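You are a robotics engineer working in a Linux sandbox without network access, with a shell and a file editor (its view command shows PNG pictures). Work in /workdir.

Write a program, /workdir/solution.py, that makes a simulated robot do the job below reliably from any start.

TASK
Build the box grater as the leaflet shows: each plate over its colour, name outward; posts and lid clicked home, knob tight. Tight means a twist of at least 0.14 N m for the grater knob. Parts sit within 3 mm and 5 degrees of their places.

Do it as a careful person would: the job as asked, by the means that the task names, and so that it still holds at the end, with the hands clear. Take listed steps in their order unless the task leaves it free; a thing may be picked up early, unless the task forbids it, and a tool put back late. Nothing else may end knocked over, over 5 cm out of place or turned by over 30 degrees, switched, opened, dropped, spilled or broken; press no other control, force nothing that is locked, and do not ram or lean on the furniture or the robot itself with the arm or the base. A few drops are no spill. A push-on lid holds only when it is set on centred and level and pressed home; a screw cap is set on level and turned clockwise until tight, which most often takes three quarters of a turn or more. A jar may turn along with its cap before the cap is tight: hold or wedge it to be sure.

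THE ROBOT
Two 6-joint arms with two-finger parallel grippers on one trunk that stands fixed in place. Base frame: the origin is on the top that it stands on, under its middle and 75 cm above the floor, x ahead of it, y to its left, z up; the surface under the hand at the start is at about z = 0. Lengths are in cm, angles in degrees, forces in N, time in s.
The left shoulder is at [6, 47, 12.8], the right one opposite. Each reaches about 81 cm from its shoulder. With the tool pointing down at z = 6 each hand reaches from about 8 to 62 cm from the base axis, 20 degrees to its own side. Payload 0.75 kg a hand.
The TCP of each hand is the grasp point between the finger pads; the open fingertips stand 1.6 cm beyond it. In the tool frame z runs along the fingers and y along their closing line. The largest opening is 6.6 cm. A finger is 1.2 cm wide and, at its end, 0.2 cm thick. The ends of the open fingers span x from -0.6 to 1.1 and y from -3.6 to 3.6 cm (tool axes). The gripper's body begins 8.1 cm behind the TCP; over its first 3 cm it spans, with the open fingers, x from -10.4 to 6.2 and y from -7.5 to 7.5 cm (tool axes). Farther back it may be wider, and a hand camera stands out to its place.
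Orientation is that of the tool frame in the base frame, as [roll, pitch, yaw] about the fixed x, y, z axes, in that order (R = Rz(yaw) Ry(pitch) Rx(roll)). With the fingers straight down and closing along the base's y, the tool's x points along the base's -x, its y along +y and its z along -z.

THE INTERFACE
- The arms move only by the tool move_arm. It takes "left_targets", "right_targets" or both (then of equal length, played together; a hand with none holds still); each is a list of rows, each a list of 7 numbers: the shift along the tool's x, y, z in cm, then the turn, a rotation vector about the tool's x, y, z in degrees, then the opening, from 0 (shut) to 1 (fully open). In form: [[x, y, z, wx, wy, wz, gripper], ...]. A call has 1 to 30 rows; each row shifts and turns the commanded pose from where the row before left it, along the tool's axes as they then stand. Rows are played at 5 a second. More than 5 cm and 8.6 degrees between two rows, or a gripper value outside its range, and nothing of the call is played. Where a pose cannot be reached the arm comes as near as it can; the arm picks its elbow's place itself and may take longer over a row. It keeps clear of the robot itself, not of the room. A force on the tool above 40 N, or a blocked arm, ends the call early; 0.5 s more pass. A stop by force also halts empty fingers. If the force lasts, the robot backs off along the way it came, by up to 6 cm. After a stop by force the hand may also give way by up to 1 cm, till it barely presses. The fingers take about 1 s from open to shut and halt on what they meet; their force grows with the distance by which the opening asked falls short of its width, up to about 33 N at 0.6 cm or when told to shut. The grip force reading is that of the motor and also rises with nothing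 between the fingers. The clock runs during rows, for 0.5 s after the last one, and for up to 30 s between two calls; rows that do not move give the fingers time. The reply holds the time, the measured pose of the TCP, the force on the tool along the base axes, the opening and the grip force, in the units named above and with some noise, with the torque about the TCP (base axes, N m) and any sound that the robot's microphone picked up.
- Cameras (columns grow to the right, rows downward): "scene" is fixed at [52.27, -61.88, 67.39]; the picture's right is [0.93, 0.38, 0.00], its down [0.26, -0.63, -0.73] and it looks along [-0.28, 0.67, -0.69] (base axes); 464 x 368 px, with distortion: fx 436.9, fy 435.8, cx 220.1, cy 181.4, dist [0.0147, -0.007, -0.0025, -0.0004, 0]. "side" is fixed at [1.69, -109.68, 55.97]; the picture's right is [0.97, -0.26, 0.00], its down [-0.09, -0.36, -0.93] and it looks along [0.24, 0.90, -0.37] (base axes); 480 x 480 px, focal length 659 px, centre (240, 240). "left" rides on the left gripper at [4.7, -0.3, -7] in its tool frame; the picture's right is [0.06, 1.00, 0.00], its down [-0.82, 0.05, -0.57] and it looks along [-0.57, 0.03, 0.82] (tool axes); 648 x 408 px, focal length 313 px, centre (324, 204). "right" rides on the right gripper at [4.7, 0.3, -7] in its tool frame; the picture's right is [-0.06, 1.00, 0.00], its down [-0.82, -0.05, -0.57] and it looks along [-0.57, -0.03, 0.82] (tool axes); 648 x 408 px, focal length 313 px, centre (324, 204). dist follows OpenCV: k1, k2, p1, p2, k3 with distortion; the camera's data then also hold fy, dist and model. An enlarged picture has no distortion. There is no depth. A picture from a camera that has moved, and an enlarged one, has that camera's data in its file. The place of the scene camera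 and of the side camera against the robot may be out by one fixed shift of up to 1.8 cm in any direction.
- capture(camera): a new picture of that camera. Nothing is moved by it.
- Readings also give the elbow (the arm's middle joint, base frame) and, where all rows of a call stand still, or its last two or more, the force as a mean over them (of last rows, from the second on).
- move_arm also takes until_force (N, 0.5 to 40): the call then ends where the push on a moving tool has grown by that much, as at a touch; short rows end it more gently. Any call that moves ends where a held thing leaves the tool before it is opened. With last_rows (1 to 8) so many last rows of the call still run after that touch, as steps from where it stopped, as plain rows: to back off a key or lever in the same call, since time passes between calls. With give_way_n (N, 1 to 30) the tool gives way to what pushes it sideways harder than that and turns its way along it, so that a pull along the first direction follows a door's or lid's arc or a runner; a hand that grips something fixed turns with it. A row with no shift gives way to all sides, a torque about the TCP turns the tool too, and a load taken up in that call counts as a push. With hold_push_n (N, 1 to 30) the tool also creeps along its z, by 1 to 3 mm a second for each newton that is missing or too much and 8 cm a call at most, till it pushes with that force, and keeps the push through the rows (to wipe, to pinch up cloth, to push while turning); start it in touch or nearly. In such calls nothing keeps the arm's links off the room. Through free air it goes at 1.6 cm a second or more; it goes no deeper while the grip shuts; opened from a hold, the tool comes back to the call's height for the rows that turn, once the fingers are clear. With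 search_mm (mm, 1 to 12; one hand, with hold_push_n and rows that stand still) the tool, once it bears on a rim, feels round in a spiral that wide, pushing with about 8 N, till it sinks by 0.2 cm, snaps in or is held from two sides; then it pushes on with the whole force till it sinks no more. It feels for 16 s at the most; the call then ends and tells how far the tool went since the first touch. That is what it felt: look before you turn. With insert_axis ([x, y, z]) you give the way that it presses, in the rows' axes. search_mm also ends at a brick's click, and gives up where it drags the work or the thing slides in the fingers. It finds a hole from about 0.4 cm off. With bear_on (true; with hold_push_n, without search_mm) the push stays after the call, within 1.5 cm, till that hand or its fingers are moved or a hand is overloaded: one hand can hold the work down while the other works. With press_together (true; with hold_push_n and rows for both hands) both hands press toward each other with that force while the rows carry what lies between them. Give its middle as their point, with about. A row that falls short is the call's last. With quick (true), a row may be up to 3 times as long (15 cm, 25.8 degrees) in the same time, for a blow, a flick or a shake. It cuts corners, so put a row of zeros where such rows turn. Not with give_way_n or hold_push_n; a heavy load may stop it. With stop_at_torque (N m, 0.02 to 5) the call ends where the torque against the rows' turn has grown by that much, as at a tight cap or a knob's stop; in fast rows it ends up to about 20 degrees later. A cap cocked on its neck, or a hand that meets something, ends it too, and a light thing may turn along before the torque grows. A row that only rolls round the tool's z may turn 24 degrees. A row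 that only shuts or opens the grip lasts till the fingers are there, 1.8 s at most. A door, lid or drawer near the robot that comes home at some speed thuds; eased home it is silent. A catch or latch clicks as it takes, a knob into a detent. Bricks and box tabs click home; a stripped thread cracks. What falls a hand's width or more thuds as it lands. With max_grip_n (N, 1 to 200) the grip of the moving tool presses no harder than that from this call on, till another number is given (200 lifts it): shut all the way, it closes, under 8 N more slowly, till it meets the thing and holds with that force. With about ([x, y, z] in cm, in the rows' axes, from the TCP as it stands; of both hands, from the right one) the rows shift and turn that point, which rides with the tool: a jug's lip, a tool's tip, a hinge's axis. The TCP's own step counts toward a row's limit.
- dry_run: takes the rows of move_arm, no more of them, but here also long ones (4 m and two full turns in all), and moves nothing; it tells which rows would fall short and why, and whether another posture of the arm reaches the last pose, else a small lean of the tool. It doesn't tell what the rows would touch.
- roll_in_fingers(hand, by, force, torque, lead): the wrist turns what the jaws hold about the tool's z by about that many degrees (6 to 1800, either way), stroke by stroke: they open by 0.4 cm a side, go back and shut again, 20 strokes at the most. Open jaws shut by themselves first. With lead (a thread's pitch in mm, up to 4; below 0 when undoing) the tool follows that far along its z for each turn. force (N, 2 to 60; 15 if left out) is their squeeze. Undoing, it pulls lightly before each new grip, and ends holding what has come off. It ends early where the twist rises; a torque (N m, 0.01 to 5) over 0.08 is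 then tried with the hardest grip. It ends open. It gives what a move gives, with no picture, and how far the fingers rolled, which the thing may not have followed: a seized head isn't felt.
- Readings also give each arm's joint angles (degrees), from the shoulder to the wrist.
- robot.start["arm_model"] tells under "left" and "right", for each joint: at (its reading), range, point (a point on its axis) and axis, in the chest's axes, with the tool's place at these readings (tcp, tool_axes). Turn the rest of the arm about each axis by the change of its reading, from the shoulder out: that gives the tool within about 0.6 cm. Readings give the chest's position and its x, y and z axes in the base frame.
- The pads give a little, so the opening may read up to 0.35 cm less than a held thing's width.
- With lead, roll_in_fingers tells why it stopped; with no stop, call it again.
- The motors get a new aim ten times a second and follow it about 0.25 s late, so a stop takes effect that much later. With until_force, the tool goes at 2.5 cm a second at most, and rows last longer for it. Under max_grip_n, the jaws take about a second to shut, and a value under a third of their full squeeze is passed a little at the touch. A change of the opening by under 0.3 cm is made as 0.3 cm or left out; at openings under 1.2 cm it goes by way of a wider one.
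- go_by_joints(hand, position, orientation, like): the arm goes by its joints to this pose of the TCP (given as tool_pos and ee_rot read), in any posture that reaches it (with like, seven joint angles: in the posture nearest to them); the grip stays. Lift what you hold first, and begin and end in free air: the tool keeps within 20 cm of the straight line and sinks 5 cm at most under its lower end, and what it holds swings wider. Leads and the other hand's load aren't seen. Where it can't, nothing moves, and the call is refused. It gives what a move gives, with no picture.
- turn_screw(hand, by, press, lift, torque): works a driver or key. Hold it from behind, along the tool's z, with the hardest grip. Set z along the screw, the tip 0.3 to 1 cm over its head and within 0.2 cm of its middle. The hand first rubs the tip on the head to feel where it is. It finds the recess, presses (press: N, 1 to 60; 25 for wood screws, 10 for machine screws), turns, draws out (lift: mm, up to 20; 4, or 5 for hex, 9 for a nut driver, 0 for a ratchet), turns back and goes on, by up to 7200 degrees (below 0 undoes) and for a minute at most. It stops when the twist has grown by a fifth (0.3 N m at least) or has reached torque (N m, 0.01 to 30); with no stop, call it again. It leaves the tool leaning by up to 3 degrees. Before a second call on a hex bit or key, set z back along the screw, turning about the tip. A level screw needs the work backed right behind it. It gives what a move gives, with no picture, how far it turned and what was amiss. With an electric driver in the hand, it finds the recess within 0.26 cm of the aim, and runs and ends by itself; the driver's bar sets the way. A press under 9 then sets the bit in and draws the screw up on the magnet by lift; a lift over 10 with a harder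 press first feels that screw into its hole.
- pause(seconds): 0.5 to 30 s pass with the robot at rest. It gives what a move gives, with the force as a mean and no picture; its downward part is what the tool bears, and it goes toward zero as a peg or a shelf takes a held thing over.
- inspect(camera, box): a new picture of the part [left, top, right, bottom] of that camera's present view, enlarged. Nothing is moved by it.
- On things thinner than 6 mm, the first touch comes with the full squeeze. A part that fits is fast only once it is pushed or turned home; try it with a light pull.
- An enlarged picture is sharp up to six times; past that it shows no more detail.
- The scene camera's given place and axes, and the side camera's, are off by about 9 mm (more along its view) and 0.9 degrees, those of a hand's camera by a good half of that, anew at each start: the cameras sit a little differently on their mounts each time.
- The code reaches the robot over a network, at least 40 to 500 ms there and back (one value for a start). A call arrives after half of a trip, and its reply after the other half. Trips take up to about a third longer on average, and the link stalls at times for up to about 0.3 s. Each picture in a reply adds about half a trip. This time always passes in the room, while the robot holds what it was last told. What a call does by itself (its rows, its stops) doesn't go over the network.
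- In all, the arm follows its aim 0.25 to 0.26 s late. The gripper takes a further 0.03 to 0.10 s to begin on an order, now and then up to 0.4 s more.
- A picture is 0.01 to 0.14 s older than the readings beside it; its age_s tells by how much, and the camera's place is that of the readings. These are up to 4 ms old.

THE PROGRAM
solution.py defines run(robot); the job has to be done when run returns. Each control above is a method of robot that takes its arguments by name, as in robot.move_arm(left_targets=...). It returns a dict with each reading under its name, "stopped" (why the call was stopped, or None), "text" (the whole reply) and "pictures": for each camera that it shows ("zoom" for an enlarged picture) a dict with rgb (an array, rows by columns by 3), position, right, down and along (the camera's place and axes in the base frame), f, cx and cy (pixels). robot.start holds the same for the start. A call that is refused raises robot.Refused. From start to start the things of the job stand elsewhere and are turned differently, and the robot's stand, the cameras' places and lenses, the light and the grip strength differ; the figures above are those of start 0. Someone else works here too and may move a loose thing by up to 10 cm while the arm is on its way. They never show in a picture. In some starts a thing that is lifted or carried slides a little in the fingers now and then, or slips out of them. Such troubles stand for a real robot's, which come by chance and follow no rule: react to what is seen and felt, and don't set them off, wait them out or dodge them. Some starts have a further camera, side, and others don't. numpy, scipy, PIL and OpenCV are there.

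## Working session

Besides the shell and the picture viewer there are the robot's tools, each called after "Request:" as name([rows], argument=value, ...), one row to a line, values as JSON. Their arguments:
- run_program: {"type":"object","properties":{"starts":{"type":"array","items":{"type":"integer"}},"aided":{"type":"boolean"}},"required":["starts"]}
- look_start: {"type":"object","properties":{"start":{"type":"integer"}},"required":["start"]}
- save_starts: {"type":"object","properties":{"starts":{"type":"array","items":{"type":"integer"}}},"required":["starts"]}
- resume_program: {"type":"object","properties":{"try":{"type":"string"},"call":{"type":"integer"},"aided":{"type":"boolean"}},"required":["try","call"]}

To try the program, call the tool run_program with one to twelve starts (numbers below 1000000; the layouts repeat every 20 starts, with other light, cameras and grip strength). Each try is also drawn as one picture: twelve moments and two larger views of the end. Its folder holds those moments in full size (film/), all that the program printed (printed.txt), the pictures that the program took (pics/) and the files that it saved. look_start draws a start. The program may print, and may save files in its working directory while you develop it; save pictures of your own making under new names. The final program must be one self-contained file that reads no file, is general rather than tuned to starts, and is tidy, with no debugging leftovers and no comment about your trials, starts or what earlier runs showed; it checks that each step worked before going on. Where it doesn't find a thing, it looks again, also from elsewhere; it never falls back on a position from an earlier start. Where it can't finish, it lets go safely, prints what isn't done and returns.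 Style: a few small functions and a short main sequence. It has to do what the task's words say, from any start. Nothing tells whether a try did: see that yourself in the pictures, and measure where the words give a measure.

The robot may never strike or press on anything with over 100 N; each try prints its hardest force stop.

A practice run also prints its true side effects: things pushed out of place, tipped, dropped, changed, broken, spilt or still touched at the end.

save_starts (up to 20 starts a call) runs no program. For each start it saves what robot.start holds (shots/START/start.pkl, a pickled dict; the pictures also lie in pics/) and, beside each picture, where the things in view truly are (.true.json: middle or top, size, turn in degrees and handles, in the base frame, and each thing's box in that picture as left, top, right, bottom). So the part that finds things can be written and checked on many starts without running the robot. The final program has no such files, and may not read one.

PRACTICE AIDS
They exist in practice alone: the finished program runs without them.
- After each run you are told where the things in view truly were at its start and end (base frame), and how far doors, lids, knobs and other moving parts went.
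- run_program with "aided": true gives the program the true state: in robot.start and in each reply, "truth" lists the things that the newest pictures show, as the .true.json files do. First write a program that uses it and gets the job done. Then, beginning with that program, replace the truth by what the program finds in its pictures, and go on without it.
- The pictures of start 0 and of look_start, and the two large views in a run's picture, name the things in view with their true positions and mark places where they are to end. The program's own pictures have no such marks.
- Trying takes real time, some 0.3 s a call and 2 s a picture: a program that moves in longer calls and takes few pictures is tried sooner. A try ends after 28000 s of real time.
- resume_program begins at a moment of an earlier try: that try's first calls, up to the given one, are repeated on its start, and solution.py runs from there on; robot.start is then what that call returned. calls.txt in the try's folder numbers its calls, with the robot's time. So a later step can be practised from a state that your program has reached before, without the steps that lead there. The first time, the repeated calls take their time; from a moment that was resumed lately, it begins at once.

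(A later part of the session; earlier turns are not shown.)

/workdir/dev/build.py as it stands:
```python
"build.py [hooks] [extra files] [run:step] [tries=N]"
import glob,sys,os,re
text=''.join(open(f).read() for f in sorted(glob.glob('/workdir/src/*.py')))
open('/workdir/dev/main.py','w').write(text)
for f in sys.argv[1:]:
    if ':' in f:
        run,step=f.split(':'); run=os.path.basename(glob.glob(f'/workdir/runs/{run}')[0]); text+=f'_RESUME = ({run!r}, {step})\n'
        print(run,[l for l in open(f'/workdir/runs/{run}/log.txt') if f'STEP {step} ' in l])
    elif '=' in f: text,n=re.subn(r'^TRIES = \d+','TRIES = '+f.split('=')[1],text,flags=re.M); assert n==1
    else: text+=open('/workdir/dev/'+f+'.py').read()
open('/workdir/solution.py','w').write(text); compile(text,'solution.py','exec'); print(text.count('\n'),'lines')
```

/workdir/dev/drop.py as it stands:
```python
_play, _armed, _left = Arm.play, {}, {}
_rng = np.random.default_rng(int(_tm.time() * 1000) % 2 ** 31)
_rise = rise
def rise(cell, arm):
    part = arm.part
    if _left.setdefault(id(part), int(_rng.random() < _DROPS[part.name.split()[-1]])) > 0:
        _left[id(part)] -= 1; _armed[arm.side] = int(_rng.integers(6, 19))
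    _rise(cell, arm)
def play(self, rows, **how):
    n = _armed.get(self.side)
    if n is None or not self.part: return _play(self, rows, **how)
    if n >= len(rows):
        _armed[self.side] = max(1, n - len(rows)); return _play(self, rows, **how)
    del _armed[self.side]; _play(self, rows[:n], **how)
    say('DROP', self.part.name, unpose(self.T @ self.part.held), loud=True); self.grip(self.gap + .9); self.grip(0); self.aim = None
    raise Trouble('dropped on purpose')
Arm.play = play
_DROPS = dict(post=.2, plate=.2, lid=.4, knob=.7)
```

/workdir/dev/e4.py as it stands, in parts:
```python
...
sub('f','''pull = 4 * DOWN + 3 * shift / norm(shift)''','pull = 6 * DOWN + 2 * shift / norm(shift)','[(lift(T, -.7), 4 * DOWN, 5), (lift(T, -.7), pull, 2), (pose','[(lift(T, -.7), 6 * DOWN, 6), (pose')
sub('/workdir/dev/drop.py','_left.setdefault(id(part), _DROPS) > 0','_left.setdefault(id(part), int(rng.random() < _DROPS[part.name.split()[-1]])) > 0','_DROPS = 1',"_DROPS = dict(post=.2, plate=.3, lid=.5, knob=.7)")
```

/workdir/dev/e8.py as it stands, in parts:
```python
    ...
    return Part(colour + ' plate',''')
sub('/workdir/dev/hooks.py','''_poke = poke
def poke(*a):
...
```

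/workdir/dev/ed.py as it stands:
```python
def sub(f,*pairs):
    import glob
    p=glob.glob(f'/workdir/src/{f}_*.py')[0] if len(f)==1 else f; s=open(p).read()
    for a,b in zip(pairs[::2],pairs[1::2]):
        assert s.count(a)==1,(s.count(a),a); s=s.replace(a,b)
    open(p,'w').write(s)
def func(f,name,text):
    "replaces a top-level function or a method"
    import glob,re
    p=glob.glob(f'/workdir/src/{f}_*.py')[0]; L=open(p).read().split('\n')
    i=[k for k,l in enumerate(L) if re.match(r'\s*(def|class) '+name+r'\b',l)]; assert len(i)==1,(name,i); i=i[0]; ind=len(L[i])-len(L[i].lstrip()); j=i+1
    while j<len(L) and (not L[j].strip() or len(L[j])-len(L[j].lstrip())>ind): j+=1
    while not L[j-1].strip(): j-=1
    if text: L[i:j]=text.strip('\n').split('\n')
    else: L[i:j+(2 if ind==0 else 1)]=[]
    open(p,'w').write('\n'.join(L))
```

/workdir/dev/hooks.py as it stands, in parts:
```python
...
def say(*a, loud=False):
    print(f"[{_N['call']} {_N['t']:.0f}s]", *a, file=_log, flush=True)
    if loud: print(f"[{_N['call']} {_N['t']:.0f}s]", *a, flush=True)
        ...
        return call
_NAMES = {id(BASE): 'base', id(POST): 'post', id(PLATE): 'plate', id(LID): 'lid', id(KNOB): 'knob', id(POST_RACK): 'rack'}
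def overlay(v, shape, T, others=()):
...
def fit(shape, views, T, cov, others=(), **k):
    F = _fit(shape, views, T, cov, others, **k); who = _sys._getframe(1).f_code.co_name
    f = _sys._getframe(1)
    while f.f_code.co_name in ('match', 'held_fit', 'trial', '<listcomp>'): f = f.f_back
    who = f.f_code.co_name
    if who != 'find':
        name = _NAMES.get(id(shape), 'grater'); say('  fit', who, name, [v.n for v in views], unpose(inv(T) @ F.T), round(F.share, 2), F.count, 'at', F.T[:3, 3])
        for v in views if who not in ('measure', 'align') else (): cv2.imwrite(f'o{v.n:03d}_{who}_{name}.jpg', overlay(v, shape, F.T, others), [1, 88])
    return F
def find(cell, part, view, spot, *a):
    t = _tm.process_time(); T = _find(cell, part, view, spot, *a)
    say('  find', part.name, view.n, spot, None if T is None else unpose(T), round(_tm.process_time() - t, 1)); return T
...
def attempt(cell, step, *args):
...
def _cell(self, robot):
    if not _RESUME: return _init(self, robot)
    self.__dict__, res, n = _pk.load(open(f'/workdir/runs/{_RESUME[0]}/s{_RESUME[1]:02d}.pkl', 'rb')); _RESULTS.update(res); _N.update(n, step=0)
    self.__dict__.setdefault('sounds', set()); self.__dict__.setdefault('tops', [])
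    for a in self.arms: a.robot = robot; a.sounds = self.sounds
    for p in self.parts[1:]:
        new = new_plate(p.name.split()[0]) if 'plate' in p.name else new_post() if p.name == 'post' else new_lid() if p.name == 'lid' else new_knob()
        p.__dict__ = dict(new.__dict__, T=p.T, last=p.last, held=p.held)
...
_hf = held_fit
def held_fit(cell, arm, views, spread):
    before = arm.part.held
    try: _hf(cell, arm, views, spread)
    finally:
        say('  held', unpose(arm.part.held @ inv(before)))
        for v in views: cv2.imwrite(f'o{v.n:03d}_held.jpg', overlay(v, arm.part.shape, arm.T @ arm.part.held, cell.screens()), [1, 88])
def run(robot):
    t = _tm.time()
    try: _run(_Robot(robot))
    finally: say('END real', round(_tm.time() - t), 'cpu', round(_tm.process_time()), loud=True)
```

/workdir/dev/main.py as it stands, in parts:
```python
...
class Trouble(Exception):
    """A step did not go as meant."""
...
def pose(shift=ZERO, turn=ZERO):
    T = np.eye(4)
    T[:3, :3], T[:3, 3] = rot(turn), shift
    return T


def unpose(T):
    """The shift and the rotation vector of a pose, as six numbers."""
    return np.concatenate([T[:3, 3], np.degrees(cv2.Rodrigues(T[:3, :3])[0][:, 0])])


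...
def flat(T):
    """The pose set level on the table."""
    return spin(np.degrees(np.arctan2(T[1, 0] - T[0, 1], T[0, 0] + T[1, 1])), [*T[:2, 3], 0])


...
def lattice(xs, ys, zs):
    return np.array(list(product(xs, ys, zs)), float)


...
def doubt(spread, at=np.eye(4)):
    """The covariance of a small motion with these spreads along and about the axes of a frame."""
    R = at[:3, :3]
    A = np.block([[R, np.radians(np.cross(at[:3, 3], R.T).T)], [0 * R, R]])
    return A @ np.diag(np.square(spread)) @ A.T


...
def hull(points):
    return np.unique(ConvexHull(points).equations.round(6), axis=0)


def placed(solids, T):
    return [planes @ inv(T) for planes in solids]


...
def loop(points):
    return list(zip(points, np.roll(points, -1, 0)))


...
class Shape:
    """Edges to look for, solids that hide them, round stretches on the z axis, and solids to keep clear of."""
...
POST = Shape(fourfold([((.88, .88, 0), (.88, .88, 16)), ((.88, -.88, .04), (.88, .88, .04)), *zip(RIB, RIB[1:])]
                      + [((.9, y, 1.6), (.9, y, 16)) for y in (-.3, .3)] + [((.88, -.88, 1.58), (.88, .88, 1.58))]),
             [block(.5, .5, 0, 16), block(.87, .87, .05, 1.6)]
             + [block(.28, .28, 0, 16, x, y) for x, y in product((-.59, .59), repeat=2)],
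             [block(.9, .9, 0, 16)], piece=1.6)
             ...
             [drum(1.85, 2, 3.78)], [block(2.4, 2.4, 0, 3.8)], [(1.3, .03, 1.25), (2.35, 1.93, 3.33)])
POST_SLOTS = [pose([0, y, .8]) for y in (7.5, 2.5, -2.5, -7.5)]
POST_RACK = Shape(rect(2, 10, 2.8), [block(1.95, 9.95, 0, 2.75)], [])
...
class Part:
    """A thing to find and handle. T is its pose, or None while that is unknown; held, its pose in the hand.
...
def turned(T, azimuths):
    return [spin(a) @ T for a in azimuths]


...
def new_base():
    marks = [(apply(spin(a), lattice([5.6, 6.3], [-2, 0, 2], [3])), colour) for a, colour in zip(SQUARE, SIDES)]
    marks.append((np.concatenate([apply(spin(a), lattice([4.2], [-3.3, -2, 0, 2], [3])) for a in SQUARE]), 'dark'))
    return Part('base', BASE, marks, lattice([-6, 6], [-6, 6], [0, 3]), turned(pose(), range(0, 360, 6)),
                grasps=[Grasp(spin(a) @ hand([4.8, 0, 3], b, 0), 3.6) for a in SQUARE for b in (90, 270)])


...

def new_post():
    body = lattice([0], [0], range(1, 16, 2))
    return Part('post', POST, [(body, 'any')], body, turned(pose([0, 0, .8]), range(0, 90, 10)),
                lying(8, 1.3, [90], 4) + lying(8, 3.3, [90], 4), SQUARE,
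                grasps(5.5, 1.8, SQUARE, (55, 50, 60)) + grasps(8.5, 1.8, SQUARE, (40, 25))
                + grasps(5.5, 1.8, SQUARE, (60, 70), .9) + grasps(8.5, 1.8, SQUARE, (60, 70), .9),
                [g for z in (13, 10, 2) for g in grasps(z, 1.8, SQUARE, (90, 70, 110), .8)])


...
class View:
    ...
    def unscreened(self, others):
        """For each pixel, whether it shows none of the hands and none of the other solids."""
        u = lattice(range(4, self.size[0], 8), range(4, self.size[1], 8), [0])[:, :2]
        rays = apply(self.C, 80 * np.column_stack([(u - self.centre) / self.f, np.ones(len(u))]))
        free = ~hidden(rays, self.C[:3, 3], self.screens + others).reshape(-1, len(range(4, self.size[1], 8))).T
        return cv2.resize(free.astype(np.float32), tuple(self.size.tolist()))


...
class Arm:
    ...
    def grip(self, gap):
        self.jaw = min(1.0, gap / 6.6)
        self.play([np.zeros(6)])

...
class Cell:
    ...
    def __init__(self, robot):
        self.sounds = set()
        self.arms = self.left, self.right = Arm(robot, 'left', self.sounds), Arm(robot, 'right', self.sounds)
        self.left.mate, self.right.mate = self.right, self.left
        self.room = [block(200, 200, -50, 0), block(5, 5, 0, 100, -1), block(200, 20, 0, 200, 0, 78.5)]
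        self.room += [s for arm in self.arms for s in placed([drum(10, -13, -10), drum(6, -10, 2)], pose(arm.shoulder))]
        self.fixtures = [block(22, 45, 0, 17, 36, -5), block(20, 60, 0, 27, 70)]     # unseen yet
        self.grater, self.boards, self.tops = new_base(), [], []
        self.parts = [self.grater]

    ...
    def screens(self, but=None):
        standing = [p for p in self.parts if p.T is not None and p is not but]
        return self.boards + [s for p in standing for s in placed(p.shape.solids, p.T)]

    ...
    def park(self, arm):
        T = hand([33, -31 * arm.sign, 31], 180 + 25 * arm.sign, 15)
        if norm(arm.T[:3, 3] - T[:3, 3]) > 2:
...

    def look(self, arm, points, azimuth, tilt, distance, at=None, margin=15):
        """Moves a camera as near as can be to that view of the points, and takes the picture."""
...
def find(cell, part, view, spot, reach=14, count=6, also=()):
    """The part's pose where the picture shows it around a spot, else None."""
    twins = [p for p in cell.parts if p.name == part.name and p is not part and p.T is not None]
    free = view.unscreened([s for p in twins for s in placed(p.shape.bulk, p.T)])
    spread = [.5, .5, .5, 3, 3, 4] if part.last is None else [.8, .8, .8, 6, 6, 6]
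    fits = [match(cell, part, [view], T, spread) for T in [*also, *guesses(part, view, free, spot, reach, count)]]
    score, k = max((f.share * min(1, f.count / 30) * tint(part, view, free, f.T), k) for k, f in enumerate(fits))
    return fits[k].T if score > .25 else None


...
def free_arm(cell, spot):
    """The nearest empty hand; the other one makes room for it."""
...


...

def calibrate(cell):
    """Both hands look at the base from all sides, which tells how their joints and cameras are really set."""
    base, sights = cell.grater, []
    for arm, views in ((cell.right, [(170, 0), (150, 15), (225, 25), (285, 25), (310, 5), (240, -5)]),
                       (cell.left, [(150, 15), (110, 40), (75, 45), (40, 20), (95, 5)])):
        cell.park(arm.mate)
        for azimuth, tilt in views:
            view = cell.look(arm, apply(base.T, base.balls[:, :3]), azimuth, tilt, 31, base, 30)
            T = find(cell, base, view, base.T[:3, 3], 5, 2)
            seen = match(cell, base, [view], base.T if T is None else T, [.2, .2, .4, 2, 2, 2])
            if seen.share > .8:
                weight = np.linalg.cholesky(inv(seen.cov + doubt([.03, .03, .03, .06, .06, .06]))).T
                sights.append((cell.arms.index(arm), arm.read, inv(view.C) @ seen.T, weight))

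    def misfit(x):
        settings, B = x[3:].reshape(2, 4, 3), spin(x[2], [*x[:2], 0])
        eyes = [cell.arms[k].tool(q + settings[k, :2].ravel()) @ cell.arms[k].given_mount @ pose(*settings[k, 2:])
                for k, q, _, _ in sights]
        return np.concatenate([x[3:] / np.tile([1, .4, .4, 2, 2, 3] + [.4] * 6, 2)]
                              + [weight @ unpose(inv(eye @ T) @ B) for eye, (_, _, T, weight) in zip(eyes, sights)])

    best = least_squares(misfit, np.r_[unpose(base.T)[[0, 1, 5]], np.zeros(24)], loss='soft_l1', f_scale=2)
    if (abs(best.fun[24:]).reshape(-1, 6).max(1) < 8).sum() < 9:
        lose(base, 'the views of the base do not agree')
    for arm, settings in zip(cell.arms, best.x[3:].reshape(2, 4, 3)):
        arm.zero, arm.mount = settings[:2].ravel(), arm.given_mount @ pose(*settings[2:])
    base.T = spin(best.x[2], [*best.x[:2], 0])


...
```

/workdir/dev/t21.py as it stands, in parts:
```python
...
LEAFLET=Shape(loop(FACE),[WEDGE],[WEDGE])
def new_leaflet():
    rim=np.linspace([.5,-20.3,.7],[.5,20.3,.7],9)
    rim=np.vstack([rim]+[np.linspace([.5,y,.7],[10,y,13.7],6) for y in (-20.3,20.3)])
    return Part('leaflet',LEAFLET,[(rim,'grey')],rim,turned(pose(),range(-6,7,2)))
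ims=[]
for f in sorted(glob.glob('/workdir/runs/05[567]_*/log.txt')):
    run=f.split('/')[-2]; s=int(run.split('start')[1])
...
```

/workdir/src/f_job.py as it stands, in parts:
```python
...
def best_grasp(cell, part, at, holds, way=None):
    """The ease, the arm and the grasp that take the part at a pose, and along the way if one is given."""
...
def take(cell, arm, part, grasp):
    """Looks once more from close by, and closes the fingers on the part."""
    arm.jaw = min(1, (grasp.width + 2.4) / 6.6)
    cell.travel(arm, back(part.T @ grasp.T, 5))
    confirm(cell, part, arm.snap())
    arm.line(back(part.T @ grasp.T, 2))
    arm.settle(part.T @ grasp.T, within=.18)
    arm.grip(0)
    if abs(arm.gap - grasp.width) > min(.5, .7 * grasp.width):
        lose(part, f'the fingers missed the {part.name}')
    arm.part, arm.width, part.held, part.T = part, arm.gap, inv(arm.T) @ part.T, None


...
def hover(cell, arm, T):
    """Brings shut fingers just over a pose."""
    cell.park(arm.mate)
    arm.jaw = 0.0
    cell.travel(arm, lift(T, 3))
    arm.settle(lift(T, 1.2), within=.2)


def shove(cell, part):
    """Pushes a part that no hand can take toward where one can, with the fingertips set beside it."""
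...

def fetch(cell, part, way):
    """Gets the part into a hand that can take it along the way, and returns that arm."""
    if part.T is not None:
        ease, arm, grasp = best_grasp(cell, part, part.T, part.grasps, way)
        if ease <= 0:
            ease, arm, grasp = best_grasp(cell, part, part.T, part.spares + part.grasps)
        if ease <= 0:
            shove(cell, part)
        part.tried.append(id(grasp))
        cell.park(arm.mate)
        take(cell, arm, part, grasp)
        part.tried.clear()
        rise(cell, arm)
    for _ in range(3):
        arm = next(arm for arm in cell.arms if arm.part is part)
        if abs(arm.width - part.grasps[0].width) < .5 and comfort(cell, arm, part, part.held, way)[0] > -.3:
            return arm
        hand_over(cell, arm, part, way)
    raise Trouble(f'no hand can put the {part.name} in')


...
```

View /workdir/dev/m2.png

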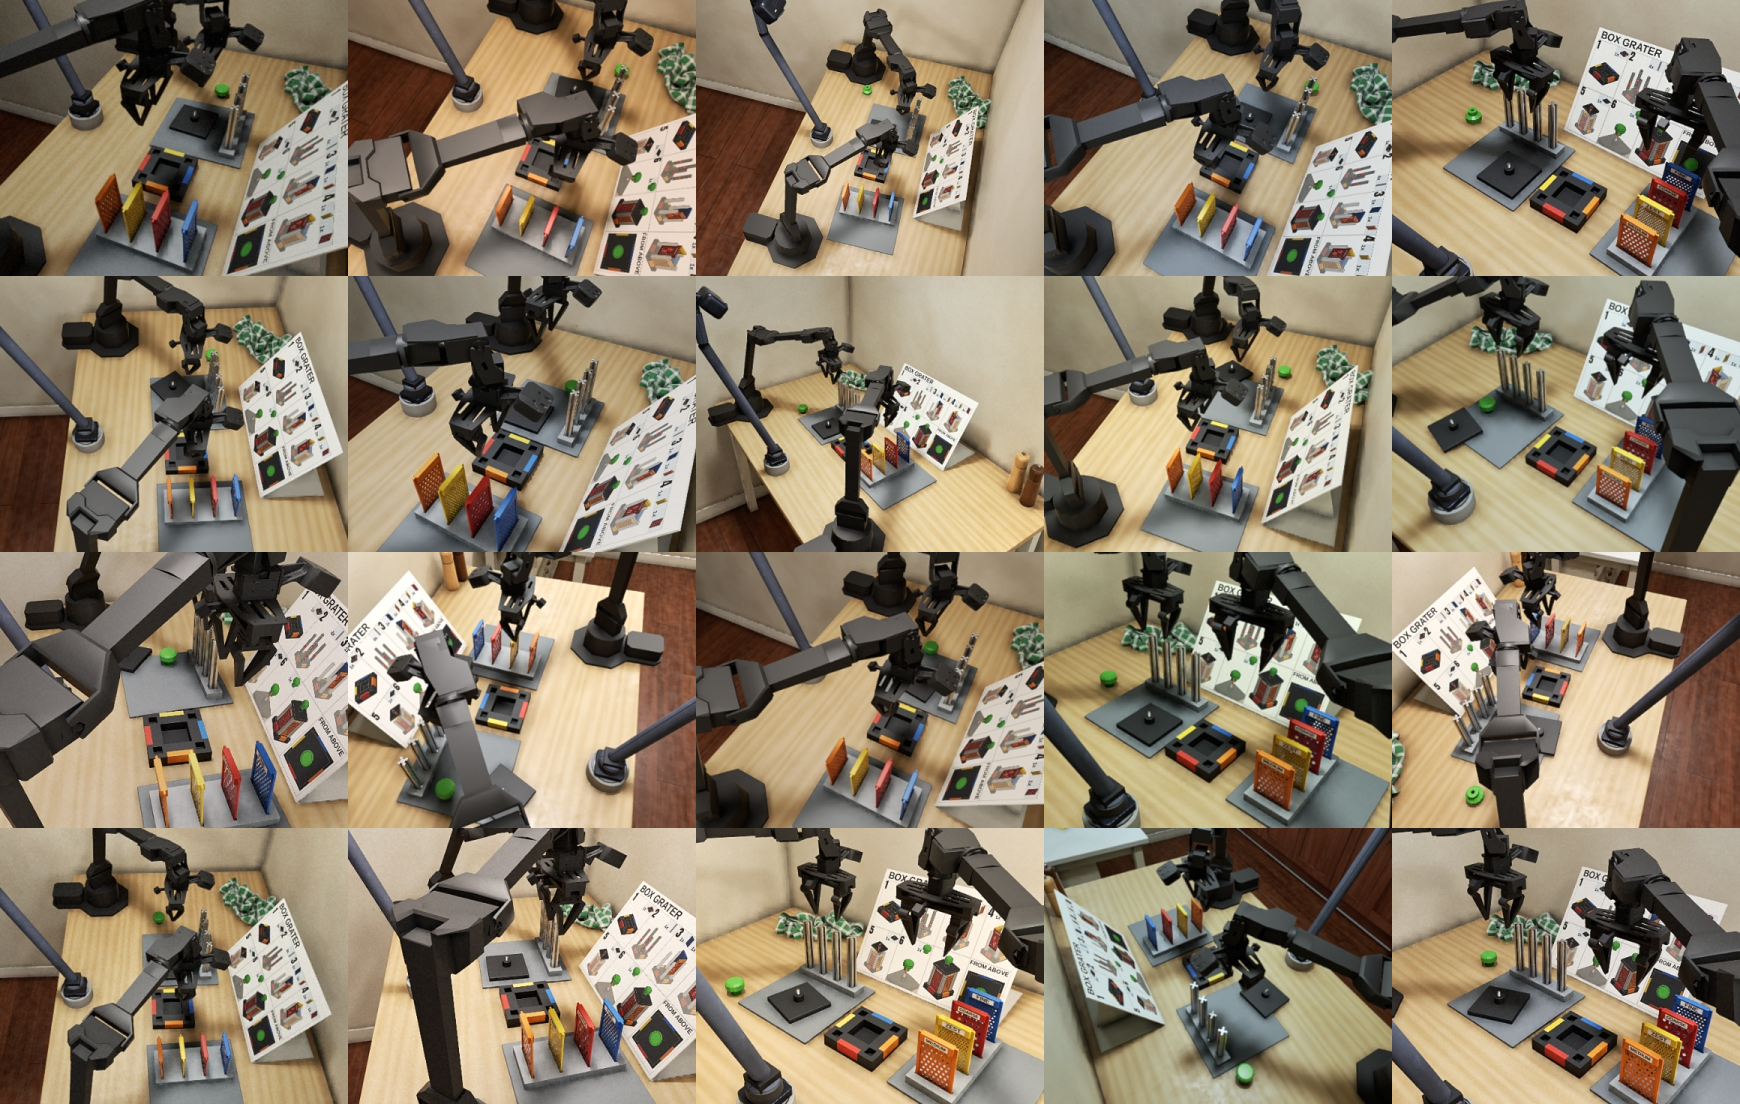

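```bash
cd /workdir/dev; cat > e10.py <<'E'
from ed import *
func('f','held_fit','''
def held_fit(cell, arm, views, spread):
    """Fits the held part to the views; it may have slid or pivoted between the fingers."""
    def trial(pivot, slid):
        T, cov = arm.T @ pose(turn=[0, pivot, 0]) @ part.held, doubt(np.hypot(spread, slid), inv(part.held))
        seen = fit(part.shape, views, T, cov, cell.screens())
        return seen.count * (seen.share - .75) - 2 * np.any(slid) - abs(pivot) / 30, seen

    part = arm.part
    trials = [trial(0, 0)]
    if trials[0][1].share < .97:
        trials += [trial(pivot, [1, 0, 1, 1, 6, 1]) for pivot in (0, -15, 15, -30, 30)]
    seen = max(trials, key=first)[1]
    if seen.share < .55:
        raise Trouble(f'the {part.name} is not seen well')
    part.held = inv(arm.T) @ seen.T
''')
sub('f','''    arm.jaw = min(1, (grasp.width + 2.4) / 6.6)
''','''    arm.grip(grasp.width + 2.4)
''','''    arm.jaw = 0.0
''','''    arm.grip(0)
''','''def fetch(cell, part, way):
    """Gets the part into a hand that can take it along the way, and returns that arm."""
    if part.T is not None:
        ease, arm, grasp = best_grasp(cell, part, part.T, part.grasps, way)
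        if ease <= 0:
            ease, arm, grasp = best_grasp(cell, part, part.T, part.spares + part.grasps)
        if ease <= 0:
            shove(cell, part)
        part.tried.append(id(grasp))
''','''def choose(cell, part, way):
    """An arm and a grasp that can take the part along the way, else any that can lift it."""
    for holds, path in (part.grasps, way), (part.spares + part.grasps, None):
        ease, arm, grasp = best_grasp(cell, part, part.T, holds, path)
        if ease > 0:
            part.tried.append(id(grasp))
            return arm, grasp
    if cell.leaflet.T is None and find_leaflet(cell):
        return choose(cell, part, way)
    shove(cell, part)


def fetch(cell, part, way):
    """Gets the part into a hand that can take it along the way, and returns that arm."""
    if part.T is not None:
        arm, grasp = choose(cell, part, way)
''')
sub('e','''    twins = [p for p in cell.parts if p.name == part.name and p is not part and p.T is not None]
    free = view.unscreened([s for p in twins for s in placed(p.shape.bulk, p.T)])
''','''    free = view.unscreened(twins(cell, part))
''','''def find(cell, part, view''','''def twins(cell, part):
    """The solids of the other parts that look the same, loose or built in."""
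    loose = [p for p in cell.parts if p.name == part.name and p is not part and p.T is not None]
    built = placed(cell.grater.shape.bulk[1:], cell.grater.T) if part.shape is POST else []
    return built + [s for p in loose for s in placed(p.shape.bulk, p.T)]


def find(cell, part, view''','''def calibrate(cell):''','''def find_leaflet(cell):
    """Finds just where the leaflet stands, which leaves the hands more room; whether it was seen."""
    leaflet, spot = cell.leaflet, cell.grater.T[:3, 3] + [20, 0, 0]
    view = cell.look(free_arm(cell, spot), spot + lattice([0, 6], [-20, 20], [8]), 180, 30, 45, margin=300)
    leaflet.T = find(cell, leaflet, view, spot, 22)
    if leaflet.T is not None:
        cell.fixtures = cell.boards + placed(LEAFLET.bulk, flat(leaflet.T))
    return leaflet.T is not None


def calibrate(cell):''')
sub('d','''self.grater, self.boards, self.tops = new_base(), [], []''','''self.grater, self.leaflet, self.boards, self.tops = new_base(), new_leaflet(), [], []''')
sub('b','''POST_SLOTS = [''','''SHEET = [(0, -21, 0), (0, 21, 0), (15.3, 21, 26.5), (15.3, -21, 26.5)]
LEAFLET = Shape(loop(SHEET), [], [hull([(x + dx, y, z) for x, _, z in SHEET for dx in (-1, 40) for y in (-90, 22)])])
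POST_SLOTS = [''','''def new_post():''','''def new_leaflet():
    face = np.array([(.577 * z, y, z) for y in range(-20, 21, 4) for z in (1, 5, 9, 13)])
    return Part('leaflet', LEAFLET, [(face, 'grey')], face, turned(pose(), range(-6, 7, 2)))


def new_post():''')
sub('/workdir/dev/hooks.py','''    before = arm.part.held
''','''    before = arm.part.held
    _pk.dump(([(v.n, v.C) for v in views], arm.T, before, spread, cell.screens(), arm.part.name), open(f'h{views[0].n:03d}.pkl', 'wb'))
''',"self.__dict__.setdefault('tops', [])","self.__dict__.setdefault('tops', []); self.__dict__.setdefault('leaflet', new_leaflet())","id(POST_RACK): 'rack'","id(POST_RACK): 'rack', id(LEAFLET): 'leaflet'")
sub('/workdir/dev/drop.py','self.grip(self.gap + .9); self.grip(0)','self.grip(self.gap + 2); self.play([np.zeros(6)] * 2); self.grip(0)')
E
python3 e10.py; cat > leaf.py <<'E'
def build(cell):
    attempt(cell, find_base)
    attempt(cell, survey)
    fixtures, free = cell.fixtures, free_arm
    for arm in cell.arms:
        globals()['free_arm'] = lambda cell, spot: (cell.park(arm.mate), arm)[1]
        cell.fixtures = fixtures
        try: find_leaflet(cell)
        except Trouble as e: say('TROUBLE', e, loud=True)
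        say('leaflet', arm.side, cell.leaflet.T is not None and unpose(cell.leaflet.T), loud=True)
E
cd ..; python3 dev/build.py hooks leaf
```

```text
1528 lines
```

Request:
run_program(starts=[9,19,13,47,58,56])

```text
start 9: the program ran to its end; ended at 139 s after 58 calls; force stops 0; side effects: none; picture: runs/058_start9/film.png
truly, at the start (base frame, cm): grater base middle [26.0, -12.0, 1.5], turned -90.0 degrees; coarse grating plate middle [32.2, -29.6, 7.3], turned -90.0 degrees; medium grating plate middle [20.2, -29.6, 7.3], turned -90.0 degrees; fine grating plate middle [38.2, -29.6, 7.3], turned -90.0 degrees; zest grating plate middle [26.2, -29.6, 7.3], turned -90.0 degrees; grooved post middle [36.6, 16.4, 8.8], turned -94.0 degrees; grooved post middle [36.3, 11.5, 8.8], turned -94.0 degrees; grooved post middle [36.0, 6.5, 8.8], turned -94.0 degrees; grooved post middle [35.6, 1.5, 8.8], turned -94.0 degrees; grater lid middle [16.4, 17.5, 2.8], turned -108.0 degrees; grater knob middle [27.8, 15.5, 2.7], turned -9.0 degrees; grater plate board middle [29.5, -33.6, 1.4], turned -90.0 degrees; grater frame board middle [27.6, 9.5, 1.4], turned -94.0 degrees; grater leaflet middle [56.6, -22.3, 13.3], turned -93.0 degrees
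truly, at the end (base frame, cm): grater base middle [26.0, -12.0, 1.5], turned -90.0 degrees; coarse grating plate middle [32.2, -29.6, 7.3], turned -90.0 degrees; medium grating plate middle [20.2, -29.6, 7.3], turned -90.0 degrees; fine grating plate middle [38.2, -29.6, 7.3], turned -90.0 degrees; zest grating plate middle [26.2, -29.6, 7.3], turned -90.0 degrees; grooved post middle [36.6, 16.4, 8.8], turned -94.0 degrees; grooved post middle [36.3, 11.5, 8.8], turned -94.0 degrees; grooved post middle [36.0, 6.5, 8.8], turned -94.0 degrees; grooved post middle [35.6, 1.5, 8.8], turned -94.0 degrees; grater lid middle [16.4, 17.5, 2.8], turned -108.0 degrees; grater knob middle [27.8, 15.5, 2.7], turned -9.0 degrees; grater plate board middle [29.5, -33.6, 1.4], turned -90.0 degrees; grater leaflet middle [56.6, -22.3, 13.3], turned -93.0 degrees; grater frame board middle [27.6, 9.5, 1.4], turned -94.0 degrees; checked towel middle [59.1, 35.4, 1.9], its own corners [[55.2, 45.6, 0.1], [49.9, 36.1, 0.1], [66.9, 30.1, 1.0], [67.2, 33.5, 0.1]], 22% lying open
[54 126s] leaflet left [ 48.24 -23.05   0.15  -0.24   0.12  -2.82]
[57 135s] leaflet right [ 47.2  -21.05   0.01  -0.37   0.24  -2.06]
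The grater is built.
[58 139s] END real 165 cpu 44

start 19: the program ran to its end; ended at 149 s after 59 calls; force stops 0; side effects: none; picture: runs/058_start19/film.png
truly, at the start (base frame, cm): grater base middle [31.0, -2.0, 1.5], turned -90.0 degrees; coarse grating plate middle [38.7, -20.4, 7.3], turned -92.0 degrees; medium grating plate middle [26.7, -19.9, 7.3], turned -92.0 degrees; fine grating plate middle [44.7, -20.6, 7.3], turned -92.0 degrees; zest grating plate middle [32.7, -20.1, 7.3], turned -92.0 degrees; grooved post middle [43.0, 27.1, 8.8], turned -90.0 degrees; grooved post middle [43.0, 22.1, 8.8], turned -90.0 degrees; grooved post middle [43.0, 17.1, 8.8], turned -90.0 degrees; grooved post middle [43.0, 12.1, 8.8], turned -90.0 degrees; grater lid middle [29.6, 20.7, 3.0], turned 113.0 degrees; grater knob middle [41.9, 39.2, 1.9], turned 23.0 degrees; grater plate board middle [35.8, -24.3, 1.4], turned -92.0 degrees; grater frame board middle [34.5, 19.6, 1.4], turned -90.0 degrees; grater leaflet middle [61.7, 5.0, 13.3], turned -92.0 degrees
truly, at the end (base frame, cm): grater base middle [31.0, -2.0, 1.5], turned -90.0 degrees; coarse grating plate middle [38.7, -20.4, 7.3], turned -92.0 degrees; medium grating plate middle [26.7, -19.9, 7.3], turned -92.0 degrees; fine grating plate middle [44.7, -20.6, 7.3], turned -92.0 degrees; zest grating plate middle [32.7, -20.1, 7.3], turned -92.0 degrees; grooved post middle [43.0, 27.1, 8.8], turned -90.0 degrees; grooved post middle [43.0, 22.1, 8.8], turned -90.0 degrees; grooved post middle [43.0, 17.1, 8.8], turned -90.0 degrees; grooved post middle [43.0, 12.1, 8.8], turned -90.0 degrees; grater lid middle [29.6, 20.7, 3.0], turned 113.0 degrees; grater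 knob middle [41.9, 39.2, 1.9], turned 23.0 degrees; grater plate board middle [35.8, -24.3, 1.4], turned -92.0 degrees; grater frame board middle [34.5, 19.6, 1.4], turned -90.0 degrees; grater leaflet middle [61.7, 5.0, 13.3], turned -92.0 degrees
[55 136s] leaflet left [53.27  4.53 -0.19 -0.73 -0.33 -2.75]
[58 144s] leaflet right [53.21  5.05 -0.46 -0.   -2.15 -1.84]
The grater is built.
[59 149s] END real 172 cpu 45

start 13: the program ran to its end; ended at 157 s after 59 calls; force stops 0; side effects: none; picture: runs/058_start13/film.png
truly, at the start (base frame, cm): grater base middle [26.2, -0.8, 1.5], turned -91.0 degrees; coarse grating plate middle [33.6, -20.8, 7.3], turned -91.0 degrees; medium grating plate middle [21.6, -20.6, 7.3], turned -91.0 degrees; fine grating plate middle [39.6, -20.9, 7.3], turned -91.0 degrees; zest grating plate middle [27.6, -20.7, 7.3], turned -91.0 degrees; grooved post middle [38.0, 27.1, 8.8], turned -90.0 degrees; grooved post middle [38.0, 22.1, 8.8], turned -90.0 degrees; grooved post middle [38.0, 17.1, 8.8], turned -90.0 degrees; grooved post middle [38.0, 12.1, 8.8], turned -90.0 degrees; grater lid middle [24.5, 15.6, 3.0], turned -90.0 degrees; grater knob middle [30.6, 38.8, 1.9], turned 17.0 degrees; grater frame board middle [29.5, 19.6, 1.4], turned -90.0 degrees; grater plate board middle [30.8, -24.7, 1.4], turned -91.0 degrees; grater leaflet middle [55.8, 3.0, 13.3], turned -90.0 degrees
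truly, at the end (base frame, cm): grater base middle [26.2, -0.8, 1.5], turned -91.0 degrees; coarse grating plate middle [33.6, -20.8, 7.3], turned -91.0 degrees; medium grating plate middle [21.6, -20.6, 7.3], turned -91.0 degrees; fine grating plate middle [39.6, -20.9, 7.3], turned -91.0 degrees; zest grating plate middle [27.6, -20.7, 7.3], turned -91.0 degrees; grooved post middle [38.0, 27.1, 8.8], turned -90.0 degrees; grooved post middle [38.0, 22.1, 8.8], turned -90.0 degrees; grooved post middle [38.0, 17.1, 8.8], turned -90.0 degrees; grooved post middle [38.0, 12.1, 8.8], turned -90.0 degrees; grater lid middle [24.5, 15.6, 3.0], turned -90.0 degrees; grater knob middle [30.6, 38.8, 1.9], turned 17.0 degrees; grater plate board middle [30.8, -24.7, 1.4], turned -91.0 degrees; grater frame board middle [29.5, 19.6, 1.4], turned -90.0 degrees; checked towel middle [59.1, 45.4, 1.9], its own corners [[55.2, 55.6, 0.1], [49.8, 46.1, 0.1], [66.9, 40.1, 1.0], [67.2, 43.5, 0.1]], 22% lying open; grater leaflet middle [55.8, 3.0, 13.3], turned -90.0 degrees
[55 144s] leaflet left [47.02  2.16 -0.09 -0.08  0.24  0.2 ]
[58 152s] leaflet right [46.93  2.97 -0.12  0.38 -0.63  0.98]
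The grater is built.
[59 157s] END real 184 cpu 45

start 47: the program ran to its end; ended at 143 s after 58 calls; force stops 0; side effects: none; picture: runs/058_start47/film.png
truly, at the start (base frame, cm): grater base middle [31.0, -7.0, 1.5], turned -90.0 degrees; coarse grating plate middle [37.3, -25.6, 7.3], turned -89.0 degrees; medium grating plate middle [25.3, -25.8, 7.3], turned -89.0 degrees; fine grating plate middle [43.3, -25.4, 7.3], turned -89.0 degrees; zest grating plate middle [31.3, -25.7, 7.3], turned -89.0 degrees; grooved post middle [43.0, 22.1, 8.8], turned -90.0 degrees; grooved post middle [43.0, 17.1, 8.8], turned -90.0 degrees; grooved post middle [43.0, 12.1, 8.8], turned -90.0 degrees; grooved post middle [43.0, 7.1, 8.8], turned -90.0 degrees; grater lid middle [29.5, 10.6, 3.0], turned -90.0 degrees; grater knob middle [26.5, 30.7, 1.9], turned -87.0 degrees; grater frame board middle [34.5, 14.6, 1.4], turned -90.0 degrees; grater plate board middle [34.7, -29.6, 1.4], turned -89.0 degrees; grater leaflet middle [62.2, -16.9, 13.3], turned -87.0 degrees
truly, at the end (base frame, cm): grater base middle [31.0, -7.0, 1.5], turned -90.0 degrees; coarse grating plate middle [37.3, -25.6, 7.3], turned -89.0 degrees; medium grating plate middle [25.3, -25.8, 7.3], turned -89.0 degrees; fine grating plate middle [43.3, -25.4, 7.3], turned -89.0 degrees; zest grating plate middle [31.3, -25.7, 7.3], turned -89.0 degrees; grooved post middle [43.0, 22.1, 8.8], turned -90.0 degrees; grooved post middle [43.0, 17.1, 8.8], turned -90.0 degrees; grooved post middle [43.0, 12.1, 8.8], turned -90.0 degrees; grooved post middle [43.0, 7.1, 8.8], turned -90.0 degrees; grater lid middle [29.5, 10.6, 3.0], turned -90.0 degrees; grater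 knob middle [26.5, 30.7, 1.9], turned -87.0 degrees; grater plate board middle [34.7, -29.6, 1.4], turned -89.0 degrees; grater frame board middle [34.5, 14.6, 1.4], turned -90.0 degrees; grater leaflet middle [62.2, -16.9, 13.3], turned -87.0 degrees; checked towel middle [64.1, 40.4, 1.9], its own corners [[60.2, 50.6, 0.1], [54.9, 41.1, 0.1], [71.9, 35.1, 1.0], [72.2, 38.5, 0.1]], 22% lying open
[54 128s] leaflet left [ 54.88 -17.35  -0.18  -0.18  -0.76   2.37]
[57 137s] leaflet right [ 52.58 -17.54   0.74  -0.19   3.46   2.4 ]
The grater is built.
[58 143s] END real 173 cpu 44

start 58: the program ran to its end; ended at 139 s after 58 calls; force stops 0; side effects: none; picture: runs/058_start58/film.png
truly, at the start (base frame, cm): grater base middle [31.0, -12.0, 1.5], turned -90.0 degrees; coarse grating plate middle [37.5, -30.1, 7.3], turned -88.0 degrees; medium grating plate middle [25.5, -30.6, 7.3], turned -88.0 degrees; fine grating plate middle [43.5, -29.9, 7.3], turned -88.0 degrees; zest grating plate middle [31.5, -30.3, 7.3], turned -88.0 degrees; grooved post middle [43.0, 17.1, 8.8], turned -90.0 degrees; grooved post middle [43.0, 12.1, 8.8], turned -90.0 degrees; grooved post middle [43.0, 7.1, 8.8], turned -90.0 degrees; grooved post middle [43.0, 2.1, 8.8], turned -90.0 degrees; grater lid middle [20.3, 7.1, 2.8], turned -80.0 degrees; grater knob middle [39.8, 24.7, 1.9], turned 96.0 degrees; grater plate board middle [34.9, -34.2, 1.4], turned -88.0 degrees; grater leaflet middle [61.5, -20.5, 13.3], turned -91.0 degrees; grater frame board middle [34.5, 9.6, 1.4], turned -90.0 degrees; salt mill middle [69.0, -65.0, 9.0], turned -90.0 degrees
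truly, at the end (base frame, cm): grater base middle [31.0, -12.0, 1.5], turned -90.0 degrees; coarse grating plate middle [37.5, -30.1, 7.3], turned -88.0 degrees; medium grating plate middle [25.5, -30.6, 7.3], turned -88.0 degrees; fine grating plate middle [43.5, -29.9, 7.3], turned -88.0 degrees; zest grating plate middle [31.5, -30.3, 7.3], turned -88.0 degrees; grooved post middle [43.0, 17.1, 8.8], turned -90.0 degrees; grooved post middle [43.0, 12.1, 8.8], turned -90.0 degrees; grooved post middle [43.0, 7.1, 8.8], turned -90.0 degrees; grooved post middle [43.0, 2.1, 8.8], turned -90.0 degrees; grater lid middle [20.3, 7.1, 2.8], turned -80.0 degrees; grater knob middle [39.8, 24.7, 1.9], turned 96.0 degrees; grater plate board middle [34.9, -34.2, 1.4], turned -88.0 degrees; grater leaflet middle [61.5, -20.5, 13.3], turned -91.0 degrees; grater frame board middle [34.5, 9.6, 1.4], turned -90.0 degrees; checked towel middle [64.1, 35.4, 1.9], its own corners [[60.2, 45.6, 0.1], [54.9, 36.1, 0.1], [71.9, 30.1, 1.0], [72.2, 33.5, 0.1]], 22% lying open
[54 125s] leaflet left [ 52.51 -20.18  -0.68  -0.2   -2.63  -1.5 ]
[57 134s] leaflet right [ 51.41 -21.2    0.4    0.13   2.67  -1.41]
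The grater is built.
[58 139s] END real 168 cpu 45

start 56: the program ran to its end; ended at 139 s after 58 calls; force stops 0; side effects: none; picture: runs/058_start56/film.png
truly, at the start (base frame, cm): grater base middle [26.0, -12.0, 1.5], turned -90.0 degrees; coarse grating plate middle [33.0, -31.2, 7.3], turned -88.0 degrees; medium grating plate middle [21.1, -31.7, 7.3], turned -88.0 degrees; fine grating plate middle [39.0, -30.9, 7.3], turned -88.0 degrees; zest grating plate middle [27.1, -31.4, 7.3], turned -88.0 degrees; grooved post middle [37.3, 16.3, 8.8], turned -92.0 degrees; grooved post middle [37.2, 11.3, 8.8], turned -92.0 degrees; grooved post middle [37.0, 6.3, 8.8], turned -92.0 degrees; grooved post middle [36.8, 1.3, 8.8], turned -92.0 degrees; grater lid middle [23.4, 5.3, 3.0], turned -92.0 degrees; grater knob middle [18.9, 27.5, 1.9], turned -25.0 degrees; grater frame board middle [28.6, 9.1, 1.4], turned -92.0 degrees; grater plate board middle [30.5, -35.3, 1.4], turned -88.0 degrees; grater leaflet middle [55.1, -18.1, 13.3], turned -90.0 degrees; checked towel middle [59.1, 35.4, 1.9], its own corners [[55.2, 45.6, 0.1], [49.9, 36.1, 0.1], [66.9, 30.1, 1.0], [67.2, 33.5, 0.1]], 22% lying open
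truly, at the end (base frame, cm): grater base middle [26.0, -12.0, 1.5], turned -90.0 degrees; coarse grating plate middle [33.0, -31.2, 7.3], turned -88.0 degrees; medium grating plate middle [21.1, -31.7, 7.3], turned -88.0 degrees; fine grating plate middle [39.0, -30.9, 7.3], turned -88.0 degrees; zest grating plate middle [27.1, -31.4, 7.3], turned -88.0 degrees; grooved post middle [37.3, 16.3, 8.8], turned -92.0 degrees; grooved post middle [37.2, 11.3, 8.8], turned -92.0 degrees; grooved post middle [37.0, 6.3, 8.8], turned -92.0 degrees; grooved post middle [36.8, 1.3, 8.8], turned -92.0 degrees; grater lid middle [23.4, 5.3, 3.0], turned -92.0 degrees; grater knob middle [18.9, 27.5, 1.9], turned -25.0 degrees; grater plate board middle [30.5, -35.3, 1.4], turned -88.0 degrees; grater leaflet middle [55.1, -18.1, 13.3], turned -90.0 degrees; grater frame board middle [28.6, 9.1, 1.4], turned -92.0 degrees; checked towel middle [59.1, 35.4, 1.9], its own corners [[55.2, 45.6, 0.1], [49.9, 36.1, 0.1], [66.9, 30.1, 1.0], [67.2, 33.5, 0.1]], 22% lying open
[54 126s] leaflet left [ 45.68 -18.56  -0.2   -0.36  -0.55  -1.34]
[57 135s] leaflet right [ 45.71 -18.36  -0.17   0.01   0.47  -0.46]
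The grater is built.
[58 139s] END real 164 cpu 44
```

```bash
cd /workdir/dev; python3 - <<'E'
from ed import *
sub('b','''LEAFLET = Shape(loop(SHEET), [], [hull([(x + dx, y, z) for x, _, z in SHEET for dx in (-1, 40) for y in (-90, 22)])])''',
'''LEAFLET = Shape(loop(SHEET), [], [hull([(x + d, y, z) for x, _, z in SHEET for d in (-1.5, 40) for y in (-90, 22)])])''')
E
cd ..; python3 dev/build.py hooks drop
```

```text
1536 lines
```

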